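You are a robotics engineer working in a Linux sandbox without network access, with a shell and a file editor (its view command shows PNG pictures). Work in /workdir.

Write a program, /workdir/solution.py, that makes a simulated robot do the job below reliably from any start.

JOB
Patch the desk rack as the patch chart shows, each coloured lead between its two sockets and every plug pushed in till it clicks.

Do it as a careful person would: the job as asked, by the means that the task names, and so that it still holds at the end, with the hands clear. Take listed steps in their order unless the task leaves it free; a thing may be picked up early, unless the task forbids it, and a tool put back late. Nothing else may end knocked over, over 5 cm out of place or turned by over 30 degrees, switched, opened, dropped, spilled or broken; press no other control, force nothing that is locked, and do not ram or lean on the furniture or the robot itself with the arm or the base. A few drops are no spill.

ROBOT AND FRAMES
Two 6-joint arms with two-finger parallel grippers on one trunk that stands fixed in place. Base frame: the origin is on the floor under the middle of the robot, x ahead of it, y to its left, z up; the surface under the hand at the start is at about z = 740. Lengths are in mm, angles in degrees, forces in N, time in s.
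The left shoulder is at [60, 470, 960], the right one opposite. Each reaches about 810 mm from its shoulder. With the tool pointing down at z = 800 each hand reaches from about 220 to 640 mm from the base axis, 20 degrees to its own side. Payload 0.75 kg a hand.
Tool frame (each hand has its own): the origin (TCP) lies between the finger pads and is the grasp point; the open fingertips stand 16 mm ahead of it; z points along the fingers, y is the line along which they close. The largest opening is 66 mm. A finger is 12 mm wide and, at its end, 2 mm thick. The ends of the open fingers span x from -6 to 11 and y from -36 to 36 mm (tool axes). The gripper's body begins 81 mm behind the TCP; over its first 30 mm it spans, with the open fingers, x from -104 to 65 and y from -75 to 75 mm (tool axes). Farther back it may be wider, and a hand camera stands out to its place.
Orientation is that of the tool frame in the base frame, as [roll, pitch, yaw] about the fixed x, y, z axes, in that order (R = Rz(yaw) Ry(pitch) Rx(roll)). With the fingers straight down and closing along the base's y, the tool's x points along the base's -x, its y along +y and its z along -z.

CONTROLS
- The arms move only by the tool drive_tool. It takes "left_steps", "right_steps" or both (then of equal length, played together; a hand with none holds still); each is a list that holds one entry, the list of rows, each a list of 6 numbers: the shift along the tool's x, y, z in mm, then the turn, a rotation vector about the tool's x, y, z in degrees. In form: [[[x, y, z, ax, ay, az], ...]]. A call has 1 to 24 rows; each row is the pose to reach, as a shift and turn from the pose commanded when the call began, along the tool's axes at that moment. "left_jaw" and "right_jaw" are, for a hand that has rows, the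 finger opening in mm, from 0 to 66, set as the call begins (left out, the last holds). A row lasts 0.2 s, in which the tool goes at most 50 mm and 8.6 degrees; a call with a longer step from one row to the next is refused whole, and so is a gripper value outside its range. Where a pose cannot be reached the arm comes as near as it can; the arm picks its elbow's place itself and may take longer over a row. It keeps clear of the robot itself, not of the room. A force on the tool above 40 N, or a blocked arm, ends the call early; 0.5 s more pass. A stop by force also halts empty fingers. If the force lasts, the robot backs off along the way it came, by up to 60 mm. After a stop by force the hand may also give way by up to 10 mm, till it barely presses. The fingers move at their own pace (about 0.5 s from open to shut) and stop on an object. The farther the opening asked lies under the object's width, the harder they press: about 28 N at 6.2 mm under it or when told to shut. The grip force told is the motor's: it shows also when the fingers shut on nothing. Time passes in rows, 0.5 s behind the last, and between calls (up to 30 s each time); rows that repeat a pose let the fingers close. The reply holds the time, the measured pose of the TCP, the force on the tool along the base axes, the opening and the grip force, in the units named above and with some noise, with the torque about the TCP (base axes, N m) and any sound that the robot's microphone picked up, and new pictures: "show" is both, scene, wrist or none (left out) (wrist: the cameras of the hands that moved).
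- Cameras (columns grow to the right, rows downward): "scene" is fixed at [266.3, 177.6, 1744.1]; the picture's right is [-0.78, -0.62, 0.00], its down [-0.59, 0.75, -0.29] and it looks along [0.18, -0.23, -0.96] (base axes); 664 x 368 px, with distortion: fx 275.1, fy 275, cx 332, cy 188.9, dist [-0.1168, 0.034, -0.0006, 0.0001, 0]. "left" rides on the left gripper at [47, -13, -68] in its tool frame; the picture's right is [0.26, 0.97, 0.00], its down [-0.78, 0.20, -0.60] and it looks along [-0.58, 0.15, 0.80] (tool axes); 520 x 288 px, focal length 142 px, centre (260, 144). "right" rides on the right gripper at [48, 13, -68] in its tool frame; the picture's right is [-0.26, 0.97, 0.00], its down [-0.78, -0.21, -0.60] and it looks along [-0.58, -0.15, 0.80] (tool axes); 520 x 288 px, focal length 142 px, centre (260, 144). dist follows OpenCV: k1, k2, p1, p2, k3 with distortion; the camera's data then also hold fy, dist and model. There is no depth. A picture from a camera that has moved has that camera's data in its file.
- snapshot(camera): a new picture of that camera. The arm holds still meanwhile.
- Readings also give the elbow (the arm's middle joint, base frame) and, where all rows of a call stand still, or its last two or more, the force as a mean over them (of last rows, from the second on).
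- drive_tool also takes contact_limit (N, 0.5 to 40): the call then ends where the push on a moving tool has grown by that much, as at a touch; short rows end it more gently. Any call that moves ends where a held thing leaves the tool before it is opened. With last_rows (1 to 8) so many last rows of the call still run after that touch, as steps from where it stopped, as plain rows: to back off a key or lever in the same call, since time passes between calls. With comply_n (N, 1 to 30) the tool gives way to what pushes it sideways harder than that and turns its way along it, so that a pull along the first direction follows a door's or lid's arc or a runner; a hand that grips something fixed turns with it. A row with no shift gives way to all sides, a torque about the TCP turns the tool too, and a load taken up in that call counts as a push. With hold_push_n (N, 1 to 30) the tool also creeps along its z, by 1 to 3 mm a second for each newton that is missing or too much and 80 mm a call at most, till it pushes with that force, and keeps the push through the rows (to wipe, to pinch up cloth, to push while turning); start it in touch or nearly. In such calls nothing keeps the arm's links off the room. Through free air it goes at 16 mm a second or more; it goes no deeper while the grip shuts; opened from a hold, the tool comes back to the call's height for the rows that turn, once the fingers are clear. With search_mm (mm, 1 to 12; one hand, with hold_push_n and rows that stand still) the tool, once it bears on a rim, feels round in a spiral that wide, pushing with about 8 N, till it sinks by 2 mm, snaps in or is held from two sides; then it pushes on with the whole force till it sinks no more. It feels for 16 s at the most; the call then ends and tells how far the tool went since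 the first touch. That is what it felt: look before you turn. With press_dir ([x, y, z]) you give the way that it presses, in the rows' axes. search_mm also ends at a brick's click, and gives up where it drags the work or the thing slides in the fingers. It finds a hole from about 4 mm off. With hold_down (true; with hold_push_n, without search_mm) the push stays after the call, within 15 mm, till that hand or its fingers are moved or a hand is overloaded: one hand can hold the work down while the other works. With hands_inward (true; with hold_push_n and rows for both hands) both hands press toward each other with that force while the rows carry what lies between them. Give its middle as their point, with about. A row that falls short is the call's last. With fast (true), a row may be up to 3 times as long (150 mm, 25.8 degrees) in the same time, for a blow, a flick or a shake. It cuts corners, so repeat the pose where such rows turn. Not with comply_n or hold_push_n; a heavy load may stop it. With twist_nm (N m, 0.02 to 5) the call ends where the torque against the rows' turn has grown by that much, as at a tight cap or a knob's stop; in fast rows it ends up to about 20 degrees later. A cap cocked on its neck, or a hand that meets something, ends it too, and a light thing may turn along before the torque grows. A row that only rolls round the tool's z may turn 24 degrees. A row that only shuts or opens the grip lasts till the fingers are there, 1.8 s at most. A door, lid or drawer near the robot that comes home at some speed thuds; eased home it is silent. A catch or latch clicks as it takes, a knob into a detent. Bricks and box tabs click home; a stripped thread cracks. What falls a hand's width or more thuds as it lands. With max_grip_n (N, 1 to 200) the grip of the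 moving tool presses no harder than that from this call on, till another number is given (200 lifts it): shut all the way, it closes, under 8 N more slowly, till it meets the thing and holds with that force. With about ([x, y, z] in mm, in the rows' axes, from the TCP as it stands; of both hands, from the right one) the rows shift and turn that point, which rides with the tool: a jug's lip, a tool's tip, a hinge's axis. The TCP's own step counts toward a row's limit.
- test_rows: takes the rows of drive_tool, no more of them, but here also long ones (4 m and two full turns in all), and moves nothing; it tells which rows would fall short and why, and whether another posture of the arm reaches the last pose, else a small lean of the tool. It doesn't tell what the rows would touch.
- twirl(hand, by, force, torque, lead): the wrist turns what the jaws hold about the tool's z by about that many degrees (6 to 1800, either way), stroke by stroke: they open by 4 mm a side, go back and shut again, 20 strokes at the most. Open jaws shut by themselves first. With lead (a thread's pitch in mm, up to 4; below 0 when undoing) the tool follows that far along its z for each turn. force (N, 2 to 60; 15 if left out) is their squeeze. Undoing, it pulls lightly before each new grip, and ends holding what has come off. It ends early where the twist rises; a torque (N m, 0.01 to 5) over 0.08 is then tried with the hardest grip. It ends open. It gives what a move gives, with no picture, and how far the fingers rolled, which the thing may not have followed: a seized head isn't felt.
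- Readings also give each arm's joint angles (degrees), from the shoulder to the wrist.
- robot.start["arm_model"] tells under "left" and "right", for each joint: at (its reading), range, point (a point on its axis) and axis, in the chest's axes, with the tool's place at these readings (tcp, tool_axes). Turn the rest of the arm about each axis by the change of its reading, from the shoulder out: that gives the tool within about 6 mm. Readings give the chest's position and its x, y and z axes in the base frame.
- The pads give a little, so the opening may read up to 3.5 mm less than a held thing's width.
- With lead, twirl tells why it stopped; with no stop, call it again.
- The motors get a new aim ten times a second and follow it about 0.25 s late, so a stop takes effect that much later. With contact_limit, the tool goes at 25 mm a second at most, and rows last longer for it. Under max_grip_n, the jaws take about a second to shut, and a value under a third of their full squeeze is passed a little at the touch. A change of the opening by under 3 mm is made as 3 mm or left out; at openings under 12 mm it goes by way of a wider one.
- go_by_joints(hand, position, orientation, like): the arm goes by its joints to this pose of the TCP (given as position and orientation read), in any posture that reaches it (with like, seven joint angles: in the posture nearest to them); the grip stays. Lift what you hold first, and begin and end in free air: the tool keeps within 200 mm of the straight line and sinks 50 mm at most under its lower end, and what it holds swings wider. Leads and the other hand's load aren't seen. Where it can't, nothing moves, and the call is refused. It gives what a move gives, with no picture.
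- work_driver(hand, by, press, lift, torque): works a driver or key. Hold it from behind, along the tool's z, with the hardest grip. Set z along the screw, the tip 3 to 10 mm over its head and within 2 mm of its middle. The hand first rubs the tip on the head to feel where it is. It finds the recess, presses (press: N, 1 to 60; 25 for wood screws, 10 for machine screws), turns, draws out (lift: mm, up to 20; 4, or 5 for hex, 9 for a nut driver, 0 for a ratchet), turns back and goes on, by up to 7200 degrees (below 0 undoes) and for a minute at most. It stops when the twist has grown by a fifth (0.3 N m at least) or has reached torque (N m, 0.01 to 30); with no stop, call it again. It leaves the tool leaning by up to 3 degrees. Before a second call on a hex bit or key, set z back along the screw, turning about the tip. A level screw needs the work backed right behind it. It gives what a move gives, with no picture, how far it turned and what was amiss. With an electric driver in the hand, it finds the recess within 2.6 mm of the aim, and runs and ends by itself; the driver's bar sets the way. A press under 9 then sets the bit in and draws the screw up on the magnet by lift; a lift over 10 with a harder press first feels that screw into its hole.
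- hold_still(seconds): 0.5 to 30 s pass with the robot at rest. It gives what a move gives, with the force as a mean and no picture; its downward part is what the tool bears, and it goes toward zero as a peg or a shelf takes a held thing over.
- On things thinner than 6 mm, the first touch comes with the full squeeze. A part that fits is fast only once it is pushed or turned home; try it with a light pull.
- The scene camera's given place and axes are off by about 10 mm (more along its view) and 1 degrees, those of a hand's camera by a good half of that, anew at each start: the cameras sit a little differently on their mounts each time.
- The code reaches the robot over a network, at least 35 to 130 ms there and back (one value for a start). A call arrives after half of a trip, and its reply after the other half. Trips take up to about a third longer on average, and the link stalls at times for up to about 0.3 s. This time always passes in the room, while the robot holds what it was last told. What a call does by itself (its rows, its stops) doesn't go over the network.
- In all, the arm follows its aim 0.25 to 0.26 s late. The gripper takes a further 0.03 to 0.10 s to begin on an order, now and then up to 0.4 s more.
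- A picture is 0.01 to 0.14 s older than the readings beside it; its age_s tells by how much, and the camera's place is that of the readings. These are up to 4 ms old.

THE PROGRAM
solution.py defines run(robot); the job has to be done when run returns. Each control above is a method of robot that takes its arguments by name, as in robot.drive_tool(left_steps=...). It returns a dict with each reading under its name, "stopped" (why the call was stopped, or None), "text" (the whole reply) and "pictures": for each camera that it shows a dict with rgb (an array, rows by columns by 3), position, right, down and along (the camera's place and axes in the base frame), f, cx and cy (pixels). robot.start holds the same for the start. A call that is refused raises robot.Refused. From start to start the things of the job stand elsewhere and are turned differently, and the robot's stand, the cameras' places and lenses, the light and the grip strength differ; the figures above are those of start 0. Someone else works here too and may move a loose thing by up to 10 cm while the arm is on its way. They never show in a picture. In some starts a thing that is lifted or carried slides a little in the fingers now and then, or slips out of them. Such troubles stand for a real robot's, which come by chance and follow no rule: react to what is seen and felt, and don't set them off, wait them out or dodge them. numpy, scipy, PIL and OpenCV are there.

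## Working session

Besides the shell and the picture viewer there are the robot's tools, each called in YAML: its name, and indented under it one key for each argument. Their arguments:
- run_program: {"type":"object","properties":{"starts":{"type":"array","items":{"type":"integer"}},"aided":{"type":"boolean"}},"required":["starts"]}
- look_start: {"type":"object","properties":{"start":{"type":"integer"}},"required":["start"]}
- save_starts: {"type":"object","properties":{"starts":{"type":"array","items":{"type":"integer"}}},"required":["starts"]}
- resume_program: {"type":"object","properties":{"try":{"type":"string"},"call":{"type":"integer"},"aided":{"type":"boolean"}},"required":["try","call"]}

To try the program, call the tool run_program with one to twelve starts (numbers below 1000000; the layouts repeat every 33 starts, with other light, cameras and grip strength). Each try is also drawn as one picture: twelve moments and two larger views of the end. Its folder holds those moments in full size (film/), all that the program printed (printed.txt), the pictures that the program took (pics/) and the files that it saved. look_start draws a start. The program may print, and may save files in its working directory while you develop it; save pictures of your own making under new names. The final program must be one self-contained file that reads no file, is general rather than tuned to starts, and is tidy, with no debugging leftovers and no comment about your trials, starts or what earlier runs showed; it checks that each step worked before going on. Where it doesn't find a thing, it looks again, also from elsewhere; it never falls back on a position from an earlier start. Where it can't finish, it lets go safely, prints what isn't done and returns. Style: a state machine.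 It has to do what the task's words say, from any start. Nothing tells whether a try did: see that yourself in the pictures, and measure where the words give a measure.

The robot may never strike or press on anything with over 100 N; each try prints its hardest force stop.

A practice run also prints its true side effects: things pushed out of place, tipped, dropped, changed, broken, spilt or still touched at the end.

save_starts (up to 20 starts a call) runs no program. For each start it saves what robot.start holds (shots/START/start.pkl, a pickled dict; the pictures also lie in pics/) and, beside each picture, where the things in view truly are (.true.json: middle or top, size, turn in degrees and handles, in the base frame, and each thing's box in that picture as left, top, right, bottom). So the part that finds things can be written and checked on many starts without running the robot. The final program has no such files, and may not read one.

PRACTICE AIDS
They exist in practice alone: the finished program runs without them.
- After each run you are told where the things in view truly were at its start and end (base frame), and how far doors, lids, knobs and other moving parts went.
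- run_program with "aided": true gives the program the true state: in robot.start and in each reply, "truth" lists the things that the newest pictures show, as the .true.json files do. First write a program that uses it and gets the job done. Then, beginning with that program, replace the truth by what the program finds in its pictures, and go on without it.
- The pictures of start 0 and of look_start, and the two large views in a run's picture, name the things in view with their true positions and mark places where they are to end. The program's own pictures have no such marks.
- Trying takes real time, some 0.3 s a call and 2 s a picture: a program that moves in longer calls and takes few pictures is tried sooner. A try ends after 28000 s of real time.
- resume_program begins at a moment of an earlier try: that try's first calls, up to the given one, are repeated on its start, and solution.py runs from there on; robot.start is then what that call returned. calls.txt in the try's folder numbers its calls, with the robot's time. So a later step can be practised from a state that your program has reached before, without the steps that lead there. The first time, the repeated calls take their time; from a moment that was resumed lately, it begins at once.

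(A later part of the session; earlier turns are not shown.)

run_program:
  starts: [1,3,4,8,11,13,15,17,19,27,30,32]
  aided: true

```text
start 1: the program ran to its end; ended at 100 s after 29 calls; force stops 0; side effects: none; picture: runs/017_start1/film.png
truly, at the start (base frame, mm): red patch lead middle [296.0, 206.0, 745.0]; red patch plug middle [419.0, 211.0, 747.0], turned -98.0 degrees; red patch plug middle [417.0, 164.0, 747.0], turned -99.0 degrees; yellow patch lead middle [335.0, 286.0, 745.0]; yellow patch plug middle [457.0, 319.0, 747.0], turned -86.0 degrees; yellow patch plug middle [461.0, 269.0, 747.0], turned -87.0 degrees; blue patch lead middle [345.0, -96.0, 744.0]; blue patch plug middle [459.0, -41.0, 747.0], turned -77.0 degrees; blue patch plug middle [471.0, -92.0, 747.0], turned -76.0 degrees; white patch lead middle [360.0, 78.0, 744.0]; white patch plug middle [481.0, 115.0, 747.0], turned -85.0 degrees; white patch plug middle [485.0, 63.0, 747.0], turned -85.0 degrees; green patch lead middle [350.0, -302.0, 744.0]; green patch plug middle [452.0, -227.0, 747.0], turned -65.0 degrees; green patch plug middle [474.0, -274.0, 747.0], turned -65.0 degrees
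truly, at the end (base frame, mm): red patch lead middle [296.0, 206.0, 745.0]; red patch plug middle [419.0, 211.0, 747.0], turned -98.0 degrees; red patch plug middle [417.0, 164.0, 747.0], turned -99.0 degrees; yellow patch lead middle [335.0, 286.0, 745.0]; yellow patch plug middle [457.0, 319.0, 747.0], turned -86.0 degrees; yellow patch plug middle [461.0, 269.0, 747.0], turned -87.0 degrees; blue patch lead middle [345.0, -96.0, 744.0]; blue patch plug middle [459.0, -41.0, 747.0], turned -77.0 degrees; blue patch plug middle [471.0, -92.0, 747.0], turned -76.0 degrees; white patch lead middle [360.0, 78.0, 744.0]; white patch plug middle [481.0, 115.0, 747.0], turned -85.0 degrees; white patch plug middle [485.0, 63.0, 747.0], turned -85.0 degrees; green patch lead middle [350.0, -302.0, 744.0]; green patch plug middle [452.0, -227.0, 747.0], turned -65.0 degrees; green patch plug middle [474.0, -274.0, 747.0], turned -65.0 degrees
Not done or not confirmed: red plug in socket 2, red plug in socket 3, yellow plug in socket 4, yellow plug in socket 5, blue plug in socket 6, white

start 3: the program ran to its end; ended at 100 s after 29 calls; force stops 0; side effects: none; picture: runs/017_start3/film.png
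truly, at the start (base frame, mm): red patch lead middle [353.0, 80.0, 744.0]; red patch plug middle [483.0, 88.0, 747.0], turned -98.0 degrees; red patch plug middle [467.0, 39.0, 747.0], turned -96.0 degrees; yellow patch lead middle [350.0, 98.0, 747.0]; yellow patch plug middle [431.0, 194.0, 747.0], turned -52.0 degrees; yellow patch plug middle [464.0, 155.0, 748.0], turned -53.0 degrees; blue patch lead middle [341.0, -190.0, 744.0]; blue patch plug middle [466.0, -208.0, 747.0], turned -110.0 degrees; blue patch plug middle [448.0, -257.0, 747.0], turned -110.0 degrees; white patch lead middle [343.0, -31.0, 744.0]; white patch plug middle [470.0, -31.0, 747.0], turned -102.0 degrees; white patch plug middle [459.0, -82.0, 747.0], turned -101.0 degrees; green patch lead middle [287.0, -396.0, 743.0]; green patch plug middle [408.0, -358.0, 747.0], turned -85.0 degrees; green patch plug middle [413.0, -410.0, 747.0], turned -84.0 degrees
truly, at the end (base frame, mm): red patch lead middle [353.0, 80.0, 744.0]; red patch plug middle [483.0, 88.0, 747.0], turned -98.0 degrees; red patch plug middle [467.0, 39.0, 747.0], turned -96.0 degrees; yellow patch lead middle [350.0, 98.0, 747.0]; yellow patch plug middle [431.0, 194.0, 747.0], turned -52.0 degrees; yellow patch plug middle [464.0, 155.0, 748.0], turned -53.0 degrees; blue patch lead middle [341.0, -190.0, 744.0]; blue patch plug middle [466.0, -208.0, 747.0], turned -110.0 degrees; blue patch plug middle [448.0, -257.0, 747.0], turned -110.0 degrees; white patch lead middle [343.0, -31.0, 744.0]; white patch plug middle [470.0, -31.0, 747.0], turned -102.0 degrees; white patch plug middle [459.0, -82.0, 747.0], turned -101.0 degrees; green patch lead middle [287.0, -396.0, 743.0]; green patch plug middle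 [408.0, -358.0, 747.0], turned -85.0 degrees; green patch plug middle [413.0, -410.0, 747.0], turned -84.0 degrees
Not done or not confirmed: red plug in socket 2, red plug in socket 3, yellow plug in socket 4, yellow plug in socket 5, blue plug in socket 6, white

start 4: the program ran to its end; ended at 94 s after 28 calls; force stops 0; side effects: none; picture: runs/017_start4/film.png
truly, at the start (base frame, mm): red patch lead middle [316.0, 148.0, 746.0]; red patch plug middle [438.0, 170.0, 747.0], turned -92.0 degrees; red patch plug middle [441.0, 114.0, 747.0], turned -94.0 degrees; yellow patch lead middle [337.0, 240.0, 745.0]; yellow patch plug middle [450.0, 295.0, 747.0], turned -76.0 degrees; yellow patch plug middle [460.0, 257.0, 747.0], turned -71.0 degrees; blue patch lead middle [324.0, -90.0, 744.0]; blue patch plug middle [449.0, -110.0, 747.0], turned -111.0 degrees; blue patch plug middle [431.0, -158.0, 747.0], turned -111.0 degrees; white patch lead middle [322.0, 24.0, 744.0]; white patch plug middle [442.0, 64.0, 747.0], turned -84.0 degrees; white patch plug middle [448.0, 12.0, 747.0], turned -83.0 degrees; green patch lead middle [264.0, -271.0, 743.0]; green patch plug middle [389.0, -255.0, 747.0], turned -94.0 degrees; green patch plug middle [385.0, -306.0, 747.0], turned -94.0 degrees
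truly, at the end (base frame, mm): red patch lead middle [316.0, 148.0, 746.0]; red patch plug middle [438.0, 170.0, 747.0], turned -92.0 degrees; red patch plug middle [441.0, 114.0, 747.0], turned -94.0 degrees; yellow patch lead middle [337.0, 240.0, 745.0]; yellow patch plug middle [450.0, 295.0, 747.0], turned -76.0 degrees; yellow patch plug middle [460.0, 257.0, 747.0], turned -71.0 degrees; blue patch lead middle [324.0, -90.0, 744.0]; blue patch plug middle [449.0, -110.0, 747.0], turned -111.0 degrees; blue patch plug middle [431.0, -158.0, 747.0], turned -111.0 degrees; white patch lead middle [322.0, 24.0, 744.0]; white patch plug middle [442.0, 64.0, 747.0], turned -84.0 degrees; white patch plug middle [448.0, 12.0, 747.0], turned -83.0 degrees; green patch lead middle [264.0, -271.0, 743.0]; green patch plug middle [389.0, -255.0, 747.0], turned -94.0 degrees; green patch plug middle [385.0, -306.0, 747.0], turned -94.0 degrees
Not done or not confirmed: red plug in socket 2, red plug in socket 3, yellow plug in socket 4, yellow plug in socket 5, blue plug in socket 6, white

start 8: the program ran to its end; ended at 96 s after 28 calls; force stops 0; side effects: none; picture: runs/017_start8/film.png
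truly, at the start (base frame, mm): red patch lead middle [335.0, 197.0, 745.0]; red patch plug middle [459.0, 213.0, 747.0], turned -94.0 degrees; red patch plug middle [458.0, 162.0, 747.0], turned -94.0 degrees; yellow patch lead middle [297.0, 282.0, 746.0]; yellow patch plug middle [412.0, 337.0, 747.0], turned -75.0 degrees; yellow patch plug middle [422.0, 288.0, 747.0], turned -76.0 degrees; blue patch lead middle [359.0, -47.0, 745.0]; blue patch plug middle [484.0, -39.0, 747.0], turned -98.0 degrees; blue patch plug middle [479.0, -86.0, 747.0], turned -96.0 degrees; white patch lead middle [347.0, 48.0, 744.0]; white patch plug middle [464.0, 106.0, 747.0], turned -75.0 degrees; white patch plug middle [468.0, 55.0, 747.0], turned -73.0 degrees; green patch lead middle [318.0, -174.0, 744.0]; green patch plug middle [444.0, -169.0, 747.0], turned -99.0 degrees; green patch plug middle [436.0, -220.0, 747.0], turned -99.0 degrees
truly, at the end (base frame, mm): red patch lead middle [335.0, 197.0, 745.0]; red patch plug middle [459.0, 213.0, 747.0], turned -94.0 degrees; red patch plug middle [458.0, 162.0, 747.0], turned -94.0 degrees; yellow patch lead middle [297.0, 282.0, 746.0]; yellow patch plug middle [412.0, 337.0, 747.0], turned -75.0 degrees; yellow patch plug middle [422.0, 288.0, 747.0], turned -76.0 degrees; blue patch lead middle [359.0, -47.0, 745.0]; blue patch plug middle [484.0, -39.0, 747.0], turned -98.0 degrees; blue patch plug middle [479.0, -86.0, 747.0], turned -96.0 degrees; white patch lead middle [347.0, 48.0, 744.0]; white patch plug middle [464.0, 106.0, 747.0], turned -75.0 degrees; white patch plug middle [468.0, 55.0, 747.0], turned -73.0 degrees; green patch lead middle [318.0, -174.0, 744.0]; green patch plug middle [444.0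, -169.0, 747.0], turned -99.0 degrees; green patch plug middle [436.0, -220.0, 747.0], turned -99.0 degrees
Not done or not confirmed: red plug in socket 2, red plug in socket 3, yellow plug in socket 4, yellow plug in socket 5, blue plug in socket 6, white

start 11: the program ran to its end; ended at 130 s after 41 calls; force stops 0; side effects: none; picture: runs/017_start11/film.png
truly, at the start (base frame, mm): red patch lead middle [328.0, 109.0, 744.0]; red patch plug middle [454.0, 113.0, 747.0], turned -100.0 degrees; red patch plug middle [445.0, 61.0, 747.0], turned -100.0 degrees; yellow patch lead middle [363.0, 359.0, 744.0]; yellow patch plug middle [487.0, 337.0, 747.0], turned -112.0 degrees; yellow patch plug middle [468.0, 288.0, 747.0], turned -112.0 degrees; blue patch lead middle [350.0, -260.0, 750.0]; blue patch plug middle [321.0, -131.0, 747.0], turned -1.0 degrees; blue patch plug middle [442.0, -151.0, 748.0], turned -30.0 degrees; white patch lead middle [333.0, -8.0, 744.0]; white patch plug middle [459.0, -5.0, 747.0], turned -100.0 degrees; white patch plug middle [450.0, -56.0, 747.0], turned -100.0 degrees; green patch lead middle [342.0, -246.0, 744.0]; green patch plug middle [471.0, -229.0, 747.0], turned -94.0 degrees; green patch plug middle [459.0, -281.0, 747.0], turned -92.0 degrees
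truly, at the end (base frame, mm): red patch lead middle [328.0, 109.0, 744.0]; red patch plug middle [454.0, 113.0, 747.0], turned -100.0 degrees; red patch plug middle [445.0, 61.0, 747.0], turned -100.0 degrees; yellow patch lead middle [363.0, 359.0, 744.0]; yellow patch plug middle [487.0, 337.0, 747.0], turned -112.0 degrees; yellow patch plug middle [468.0, 288.0, 747.0], turned -112.0 degrees; blue patch lead middle [350.0, -260.0, 750.0]; blue patch plug middle [321.0, -131.0, 747.0], turned -1.0 degrees; blue patch plug middle [442.0, -151.0, 748.0], turned -30.0 degrees; white patch lead middle [333.0, -8.0, 744.0]; white patch plug middle [459.0, -5.0, 747.0], turned -100.0 degrees; white patch plug middle [450.0, -56.0, 747.0], turned -100.0 degrees; green patch lead middle [342.0, -246.0, 744.0]; green patch plug middle [471.0, -229.0, 747.0], turned -94.0 degrees; green patch plug middle [459.0, -281.0, 747.0], turned -92.0 degrees
Not done or not confirmed: red plug in socket 2, red plug in socket 3, yellow plug in socket 4, yellow plug in socket 5, blue plug in socket 6, white

start 13: the program ran to its end; ended at 97 s after 28 calls; force stops 0; side effects: none; picture: runs/017_start13/film.png
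truly, at the start (base frame, mm): red patch lead middle [296.0, 143.0, 744.0]; red patch plug middle [422.0, 159.0, 747.0], turned -94.0 degrees; red patch plug middle [418.0, 108.0, 747.0], turned -94.0 degrees; yellow patch lead middle [326.0, 323.0, 744.0]; yellow patch plug middle [452.0, 326.0, 747.0], turned -100.0 degrees; yellow patch plug middle [443.0, 275.0, 747.0], turned -100.0 degrees; blue patch lead middle [307.0, -138.0, 746.0]; blue patch plug middle [432.0, -113.0, 747.0], turned -91.0 degrees; blue patch plug middle [429.0, -167.0, 747.0], turned -91.0 degrees; white patch lead middle [359.0, 17.0, 744.0]; white patch plug middle [477.0, 61.0, 747.0], turned -82.0 degrees; white patch plug middle [485.0, 9.0, 747.0], turned -82.0 degrees; green patch lead middle [313.0, -234.0, 745.0]; green patch plug middle [437.0, -254.0, 747.0], turned -110.0 degrees; green patch plug middle [420.0, -302.0, 747.0], turned -110.0 degrees
truly, at the end (base frame, mm): red patch lead middle [296.0, 143.0, 744.0]; red patch plug middle [422.0, 159.0, 747.0], turned -94.0 degrees; red patch plug middle [418.0, 108.0, 747.0], turned -94.0 degrees; yellow patch lead middle [326.0, 323.0, 744.0]; yellow patch plug middle [452.0, 326.0, 747.0], turned -100.0 degrees; yellow patch plug middle [443.0, 275.0, 747.0], turned -100.0 degrees; blue patch lead middle [307.0, -138.0, 746.0]; blue patch plug middle [432.0, -113.0, 747.0], turned -91.0 degrees; blue patch plug middle [429.0, -167.0, 747.0], turned -91.0 degrees; white patch lead middle [359.0, 17.0, 744.0]; white patch plug middle [477.0, 61.0, 747.0], turned -82.0 degrees; white patch plug middle [485.0, 9.0, 747.0], turned -82.0 degrees; green patch lead middle [313.0, -234.0, 745.0]; green patch plug middle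 [437.0, -254.0, 747.0], turned -110.0 degrees; green patch plug middle [420.0, -302.0, 747.0], turned -110.0 degrees
Not done or not confirmed: red plug in socket 2, red plug in socket 3, yellow plug in socket 4, yellow plug in socket 5, blue plug in socket 6, white

start 15: the program ran to its end; ended at 98 s after 28 calls; force stops 0; side effects: none; picture: runs/017_start15/film.png
truly, at the start (base frame, mm): red patch lead middle [263.0, -37.0, 745.0]; red patch plug middle [378.0, 12.0, 747.0], turned -79.0 degrees; red patch plug middle [390.0, -37.0, 747.0], turned -79.0 degrees; yellow patch lead middle [310.0, 138.0, 744.0]; yellow patch plug middle [415.0, 209.0, 747.0], turned -68.0 degrees; yellow patch plug middle [435.0, 161.0, 747.0], turned -68.0 degrees; blue patch lead middle [296.0, -298.0, 744.0]; blue patch plug middle [420.0, -273.0, 747.0], turned -90.0 degrees; blue patch plug middle [420.0, -325.0, 747.0], turned -90.0 degrees; white patch lead middle [265.0, -108.0, 745.0]; white patch plug middle [391.0, -114.0, 747.0], turned -104.0 degrees; white patch plug middle [378.0, -165.0, 747.0], turned -105.0 degrees; green patch lead middle [304.0, -404.0, 744.0]; green patch plug middle [431.0, -399.0, 747.0], turned -100.0 degrees; green patch plug middle [422.0, -451.0, 747.0], turned -100.0 degrees
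truly, at the end (base frame, mm): red patch lead middle [263.0, -37.0, 745.0]; red patch plug middle [378.0, 12.0, 747.0], turned -79.0 degrees; red patch plug middle [390.0, -37.0, 747.0], turned -79.0 degrees; yellow patch lead middle [310.0, 138.0, 744.0]; yellow patch plug middle [415.0, 209.0, 747.0], turned -68.0 degrees; yellow patch plug middle [435.0, 161.0, 747.0], turned -68.0 degrees; blue patch lead middle [296.0, -298.0, 744.0]; blue patch plug middle [420.0, -273.0, 747.0], turned -90.0 degrees; blue patch plug middle [420.0, -325.0, 747.0], turned -90.0 degrees; white patch lead middle [265.0, -108.0, 745.0]; white patch plug middle [391.0, -114.0, 747.0], turned -104.0 degrees; white patch plug middle [378.0, -165.0, 747.0], turned -105.0 degrees; green patch lead middle [304.0, -404.0, 744.0]; green patch plug middle [431.0, -399.0, 747.0], turned -100.0 degrees; green patch plug middle [422.0, -451.0, 747.0], turned -100.0 degrees
Not done or not confirmed: red plug in socket 2, red plug in socket 3, yellow plug in socket 4, yellow plug in socket 5, blue plug in socket 6, white

start 17: the program ran to its end; ended at 95 s after 28 calls; force stops 0; side effects: none; picture: runs/017_start17/film.png
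truly, at the start (base frame, mm): red patch lead middle [292.0, 71.0, 744.0]; red patch plug middle [418.0, 64.0, 747.0], turned -105.0 degrees; red patch plug middle [405.0, 14.0, 747.0], turned -105.0 degrees; yellow patch lead middle [248.0, 195.0, 744.0]; yellow patch plug middle [369.0, 231.0, 747.0], turned -85.0 degrees; yellow patch plug middle [374.0, 179.0, 747.0], turned -85.0 degrees; blue patch lead middle [292.0, -156.0, 744.0]; blue patch plug middle [420.0, -201.0, 747.0], turned -119.0 degrees; blue patch plug middle [371.0, -246.0, 747.0], turned -123.0 degrees; white patch lead middle [310.0, -178.0, 750.0]; white patch plug middle [356.0, -62.0, 747.0], turned -36.0 degrees; white patch plug middle [428.0, -108.0, 748.0], turned -50.0 degrees; green patch lead middle [311.0, -327.0, 744.0]; green patch plug middle [437.0, -321.0, 747.0], turned -99.0 degrees; green patch plug middle [429.0, -372.0, 747.0], turned -99.0 degrees
truly, at the end (base frame, mm): red patch lead middle [292.0, 71.0, 744.0]; red patch plug middle [418.0, 64.0, 747.0], turned -105.0 degrees; red patch plug middle [405.0, 14.0, 747.0], turned -105.0 degrees; yellow patch lead middle [248.0, 195.0, 744.0]; yellow patch plug middle [369.0, 231.0, 747.0], turned -85.0 degrees; yellow patch plug middle [374.0, 179.0, 747.0], turned -85.0 degrees; blue patch lead middle [292.0, -156.0, 744.0]; blue patch plug middle [420.0, -201.0, 747.0], turned -119.0 degrees; blue patch plug middle [371.0, -246.0, 747.0], turned -123.0 degrees; white patch lead middle [310.0, -178.0, 750.0]; white patch plug middle [356.0, -62.0, 747.0], turned -36.0 degrees; white patch plug middle [428.0, -108.0, 748.0], turned -50.0 degrees; green patch lead middle [311.0, -327.0, 744.0]; green patch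 plug middle [437.0, -321.0, 747.0], turned -99.0 degrees; green patch plug middle [429.0, -372.0, 747.0], turned -99.0 degrees
Not done or not confirmed: red plug in socket 2, red plug in socket 3, yellow plug in socket 4, yellow plug in socket 5, blue plug in socket 6, white

start 19: the program ran to its end; ended at 96 s after 28 calls; force stops 0; side effects: none; picture: runs/017_start19/film.png
truly, at the start (base frame, mm): red patch lead middle [368.0, 255.0, 744.0]; red patch plug middle [488.0, 213.0, 747.0], turned -121.0 degrees; red patch plug middle [461.0, 169.0, 747.0], turned -121.0 degrees; yellow patch lead middle [267.0, 344.0, 743.0]; yellow patch plug middle [392.0, 319.0, 747.0], turned -113.0 degrees; yellow patch plug middle [370.0, 273.0, 747.0], turned -112.0 degrees; blue patch lead middle [328.0, -130.0, 748.0]; blue patch plug middle [454.0, -103.0, 747.0], turned 108.0 degrees; blue patch plug middle [432.0, -143.0, 748.0], turned 72.0 degrees; white patch lead middle [353.0, -45.0, 746.0]; white patch plug middle [445.0, 36.0, 747.0], turned -65.0 degrees; white patch plug middle [484.0, -19.0, 747.0], turned -68.0 degrees; green patch lead middle [301.0, -198.0, 744.0]; green patch plug middle [424.0, -172.0, 747.0], turned -90.0 degrees; green patch plug middle [424.0, -224.0, 747.0], turned -90.0 degrees
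truly, at the end (base frame, mm): red patch lead middle [368.0, 255.0, 744.0]; red patch plug middle [488.0, 213.0, 747.0], turned -121.0 degrees; red patch plug middle [461.0, 169.0, 747.0], turned -121.0 degrees; yellow patch lead middle [267.0, 344.0, 743.0]; yellow patch plug middle [392.0, 319.0, 747.0], turned -113.0 degrees; yellow patch plug middle [370.0, 273.0, 747.0], turned -112.0 degrees; blue patch lead middle [328.0, -130.0, 748.0]; blue patch plug middle [454.0, -103.0, 747.0], turned 108.0 degrees; blue patch plug middle [432.0, -143.0, 748.0], turned 72.0 degrees; white patch lead middle [353.0, -45.0, 746.0]; white patch plug middle [445.0, 36.0, 747.0], turned -65.0 degrees; white patch plug middle [484.0, -19.0, 747.0], turned -68.0 degrees; green patch lead middle [301.0, -198.0, 744.0]; green patch plug middle [424.0, -172.0, 747.0], turned -90.0 degrees; green patch plug middle [424.0, -224.0, 747.0], turned -90.0 degrees
Not done or not confirmed: red plug in socket 2, red plug in socket 3, yellow plug in socket 4, yellow plug in socket 5, blue plug in socket 6, white

start 27: the program ran to its end; ended at 95 s after 28 calls; force stops 0; side effects: none; picture: runs/017_start27/film.png
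truly, at the start (base frame, mm): red patch lead middle [330.0, 65.0, 744.0]; red patch plug middle [441.0, 124.0, 747.0], turned -74.0 degrees; red patch plug middle [456.0, 74.0, 747.0], turned -73.0 degrees; yellow patch lead middle [318.0, 259.0, 744.0]; yellow patch plug middle [427.0, 322.0, 747.0], turned -72.0 degrees; yellow patch plug middle [443.0, 273.0, 747.0], turned -72.0 degrees; blue patch lead middle [299.0, -111.0, 745.0]; blue patch plug middle [424.0, -103.0, 747.0], turned -98.0 degrees; blue patch plug middle [420.0, -152.0, 747.0], turned -98.0 degrees; white patch lead middle [318.0, -26.0, 747.0]; white patch plug middle [433.0, 21.0, 747.0], turned -80.0 degrees; white patch plug middle [446.0, -28.0, 747.0], turned -79.0 degrees; green patch lead middle [357.0, -287.0, 744.0]; green patch plug middle [483.0, -296.0, 747.0], turned -106.0 degrees; green patch plug middle [469.0, -346.0, 747.0], turned -106.0 degrees
truly, at the end (base frame, mm): red patch lead middle [330.0, 65.0, 744.0]; red patch plug middle [441.0, 124.0, 747.0], turned -74.0 degrees; red patch plug middle [456.0, 74.0, 747.0], turned -73.0 degrees; yellow patch lead middle [318.0, 259.0, 744.0]; yellow patch plug middle [427.0, 322.0, 747.0], turned -72.0 degrees; yellow patch plug middle [443.0, 273.0, 747.0], turned -72.0 degrees; blue patch lead middle [299.0, -111.0, 745.0]; blue patch plug middle [424.0, -103.0, 747.0], turned -98.0 degrees; blue patch plug middle [420.0, -152.0, 747.0], turned -98.0 degrees; white patch lead middle [318.0, -26.0, 747.0]; white patch plug middle [433.0, 21.0, 747.0], turned -80.0 degrees; white patch plug middle [446.0, -28.0, 747.0], turned -79.0 degrees; green patch lead middle [357.0, -287.0, 744.0]; green patch plug middle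 [483.0, -296.0, 747.0], turned -106.0 degrees; green patch plug middle [469.0, -346.0, 747.0], turned -106.0 degrees
Not done or not confirmed: red plug in socket 2, red plug in socket 3, yellow plug in socket 4, yellow plug in socket 5, blue plug in socket 6, white

start 30: the program ran to its end; ended at 98 s after 29 calls; force stops 0; side effects: none; picture: runs/017_start30/film.png
truly, at the start (base frame, mm): red patch lead middle [293.0, 41.0, 745.0]; red patch plug middle [383.0, 131.0, 747.0], turned -57.0 degrees; red patch plug middle [409.0, 87.0, 747.0], turned -56.0 degrees; yellow patch lead middle [252.0, 230.0, 744.0]; yellow patch plug middle [376.0, 252.0, 747.0], turned -92.0 degrees; yellow patch plug middle [374.0, 200.0, 747.0], turned -92.0 degrees; blue patch lead middle [281.0, -147.0, 744.0]; blue patch plug middle [398.0, -99.0, 747.0], turned -80.0 degrees; blue patch plug middle [407.0, -150.0, 747.0], turned -79.0 degrees; white patch lead middle [319.0, -1.0, 745.0]; white patch plug middle [441.0, 32.0, 747.0], turned -86.0 degrees; white patch plug middle [444.0, -19.0, 747.0], turned -86.0 degrees; green patch lead middle [305.0, -331.0, 744.0]; green patch plug middle [413.0, -266.0, 747.0], turned -71.0 degrees; green patch plug middle [430.0, -315.0, 747.0], turned -71.0 degrees
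truly, at the end (base frame, mm): red patch lead middle [293.0, 41.0, 745.0]; red patch plug middle [383.0, 131.0, 747.0], turned -57.0 degrees; red patch plug middle [409.0, 87.0, 747.0], turned -56.0 degrees; yellow patch lead middle [252.0, 230.0, 744.0]; yellow patch plug middle [376.0, 252.0, 747.0], turned -92.0 degrees; yellow patch plug middle [374.0, 200.0, 747.0], turned -92.0 degrees; blue patch lead middle [281.0, -147.0, 744.0]; blue patch plug middle [398.0, -99.0, 747.0], turned -80.0 degrees; blue patch plug middle [407.0, -150.0, 747.0], turned -79.0 degrees; white patch lead middle [319.0, -1.0, 745.0]; white patch plug middle [441.0, 32.0, 747.0], turned -86.0 degrees; white patch plug middle [444.0, -19.0, 747.0], turned -86.0 degrees; green patch lead middle [305.0, -331.0, 744.0]; green patch plug middle [413.0, -266.0, 747.0], turned -71.0 degrees; green patch plug middle [430.0, -315.0, 747.0], turned -71.0 degrees
Not done or not confirmed: red plug in socket 2, red plug in socket 3, yellow plug in socket 4, yellow plug in socket 5, blue plug in socket 6, white

start 32: the program ran to its end; ended at 97 s after 28 calls; force stops 0; side effects: none; picture: runs/017_start32/film.png
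truly, at the start (base frame, mm): red patch lead middle [342.0, 243.0, 744.0]; red patch plug middle [470.0, 217.0, 747.0], turned -111.0 degrees; red patch plug middle [444.0, 177.0, 747.0], turned -110.0 degrees; yellow patch lead middle [302.0, 251.0, 748.0]; yellow patch plug middle [416.0, 307.0, 747.0], turned -76.0 degrees; yellow patch plug middle [427.0, 259.0, 749.0], turned -73.0 degrees; blue patch lead middle [328.0, -180.0, 747.0]; blue patch plug middle [429.0, -104.0, 747.0], turned -65.0 degrees; blue patch plug middle [453.0, -152.0, 747.0], turned -67.0 degrees; white patch lead middle [377.0, 111.0, 744.0]; white patch plug middle [493.0, 61.0, 747.0], turned -125.0 degrees; white patch plug middle [463.0, 19.0, 747.0], turned -125.0 degrees; green patch lead middle [343.0, -245.0, 744.0]; green patch plug middle [465.0, -211.0, 747.0], turned -86.0 degrees; green patch plug middle [468.0, -263.0, 747.0], turned -86.0 degrees
truly, at the end (base frame, mm): red patch lead middle [342.0, 243.0, 744.0]; red patch plug middle [470.0, 217.0, 747.0], turned -111.0 degrees; red patch plug middle [444.0, 177.0, 747.0], turned -110.0 degrees; yellow patch lead middle [302.0, 251.0, 748.0]; yellow patch plug middle [416.0, 307.0, 747.0], turned -76.0 degrees; yellow patch plug middle [427.0, 259.0, 749.0], turned -73.0 degrees; blue patch lead middle [328.0, -180.0, 747.0]; blue patch plug middle [429.0, -104.0, 747.0], turned -65.0 degrees; blue patch plug middle [453.0, -152.0, 747.0], turned -67.0 degrees; white patch lead middle [377.0, 111.0, 744.0]; white patch plug middle [493.0, 61.0, 747.0], turned -125.0 degrees; white patch plug middle [463.0, 19.0, 747.0], turned -125.0 degrees; green patch lead middle [343.0, -245.0, 744.0]; green patch plug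 middle [465.0, -211.0, 747.0], turned -86.0 degrees; green patch plug middle [468.0, -263.0, 747.0], turned -86.0 degrees
Not done or not confirmed: red plug in socket 2, red plug in socket 3, yellow plug in socket 4, yellow plug in socket 5, blue plug in socket 6, white
```

```bash
cd /workdir && ls && wc -l src/*.py && cat build.sh && cat tmp/study.py
```

```text
ba0.py
ba1.py
ba2.py
ba3.py
build.sh
cam0.py
ch0.py
ch1.py
col0.py
dev.py
devlog.py
dq.py
ek.py
ev.py
ev2.py
exp1.py
exp2.py
exp3.py
exp4.py
exp5.py
f0.py
f1.py
f2.py
f3.py
fe.py
fe2.py
fe3.py
fv.py
gm.py
ih.py
ih2.py
k1.py
k10.py
k2.py
k3.py
k4.py
k5.py
k6.py
k7.py
k8.py
k9.py
lg.py
lib0.py
mont.py
od.py
p1.py
p2.py
p3.py
p4.py
pa.sh
pb1.py
pd.py
pics
r1.py
r2.py
r3.py
r4.py
r5.py
r6.py
r7.py
r8.py
rc.py
rp.py
runs
rv.py
sb.py
script.py
shots
sm.py
solution.py
src
start0
t1.py
t2.py
t3.py
tc.py
tc2.py
tc3.py
tc4.py
tl.py
tmp
ts.py
tv.py
v1.py
v2.py
v3.py
v4.py
v5.py
v6.py
v7.py
v8.py
v9.py
xarm.py
z1.py
   102 src/a_geometry.py
   143 src/b_picture.py
   173 src/c_rack.py
    53 src/d_fingers.py
   234 src/e_plug.py
    68 src/f_chart.py
   110 src/g_kinematics.py
    57 src/h_errors.py
   203 src/i_arm.py
   214 src/j_grips.py
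   258 src/k_plan.py
   501 src/m_job.py
  2116 total
#!/bin/sh
cd /workdir
if [ "$1" = final ]; then cat src/*.py > solution.py
elif [ "$1" = script ]; then (cat src/*.py; sed '/^#SCRIPT/r script.py' devlog.py) > solution.py
else cat src/*.py devlog.py > solution.py; fi
python -c "import solution" && python -m pyflakes solution.py 2>/dev/null; wc -l solution.py
def _survey(self):
    CUR['state']='survey'
    loose=self.find_all(Counter(self.chart.values()))
    CUR['state']='study'
    for arm in self.arms:
        for y in (350,250,150,50):
            self.travel(arm,-185,y,95,0,15,jaw=66,show=True); arm.look()
        self.travel(arm,*DESK_VIEWS[0])
    return None
Job.survey=_survey
```

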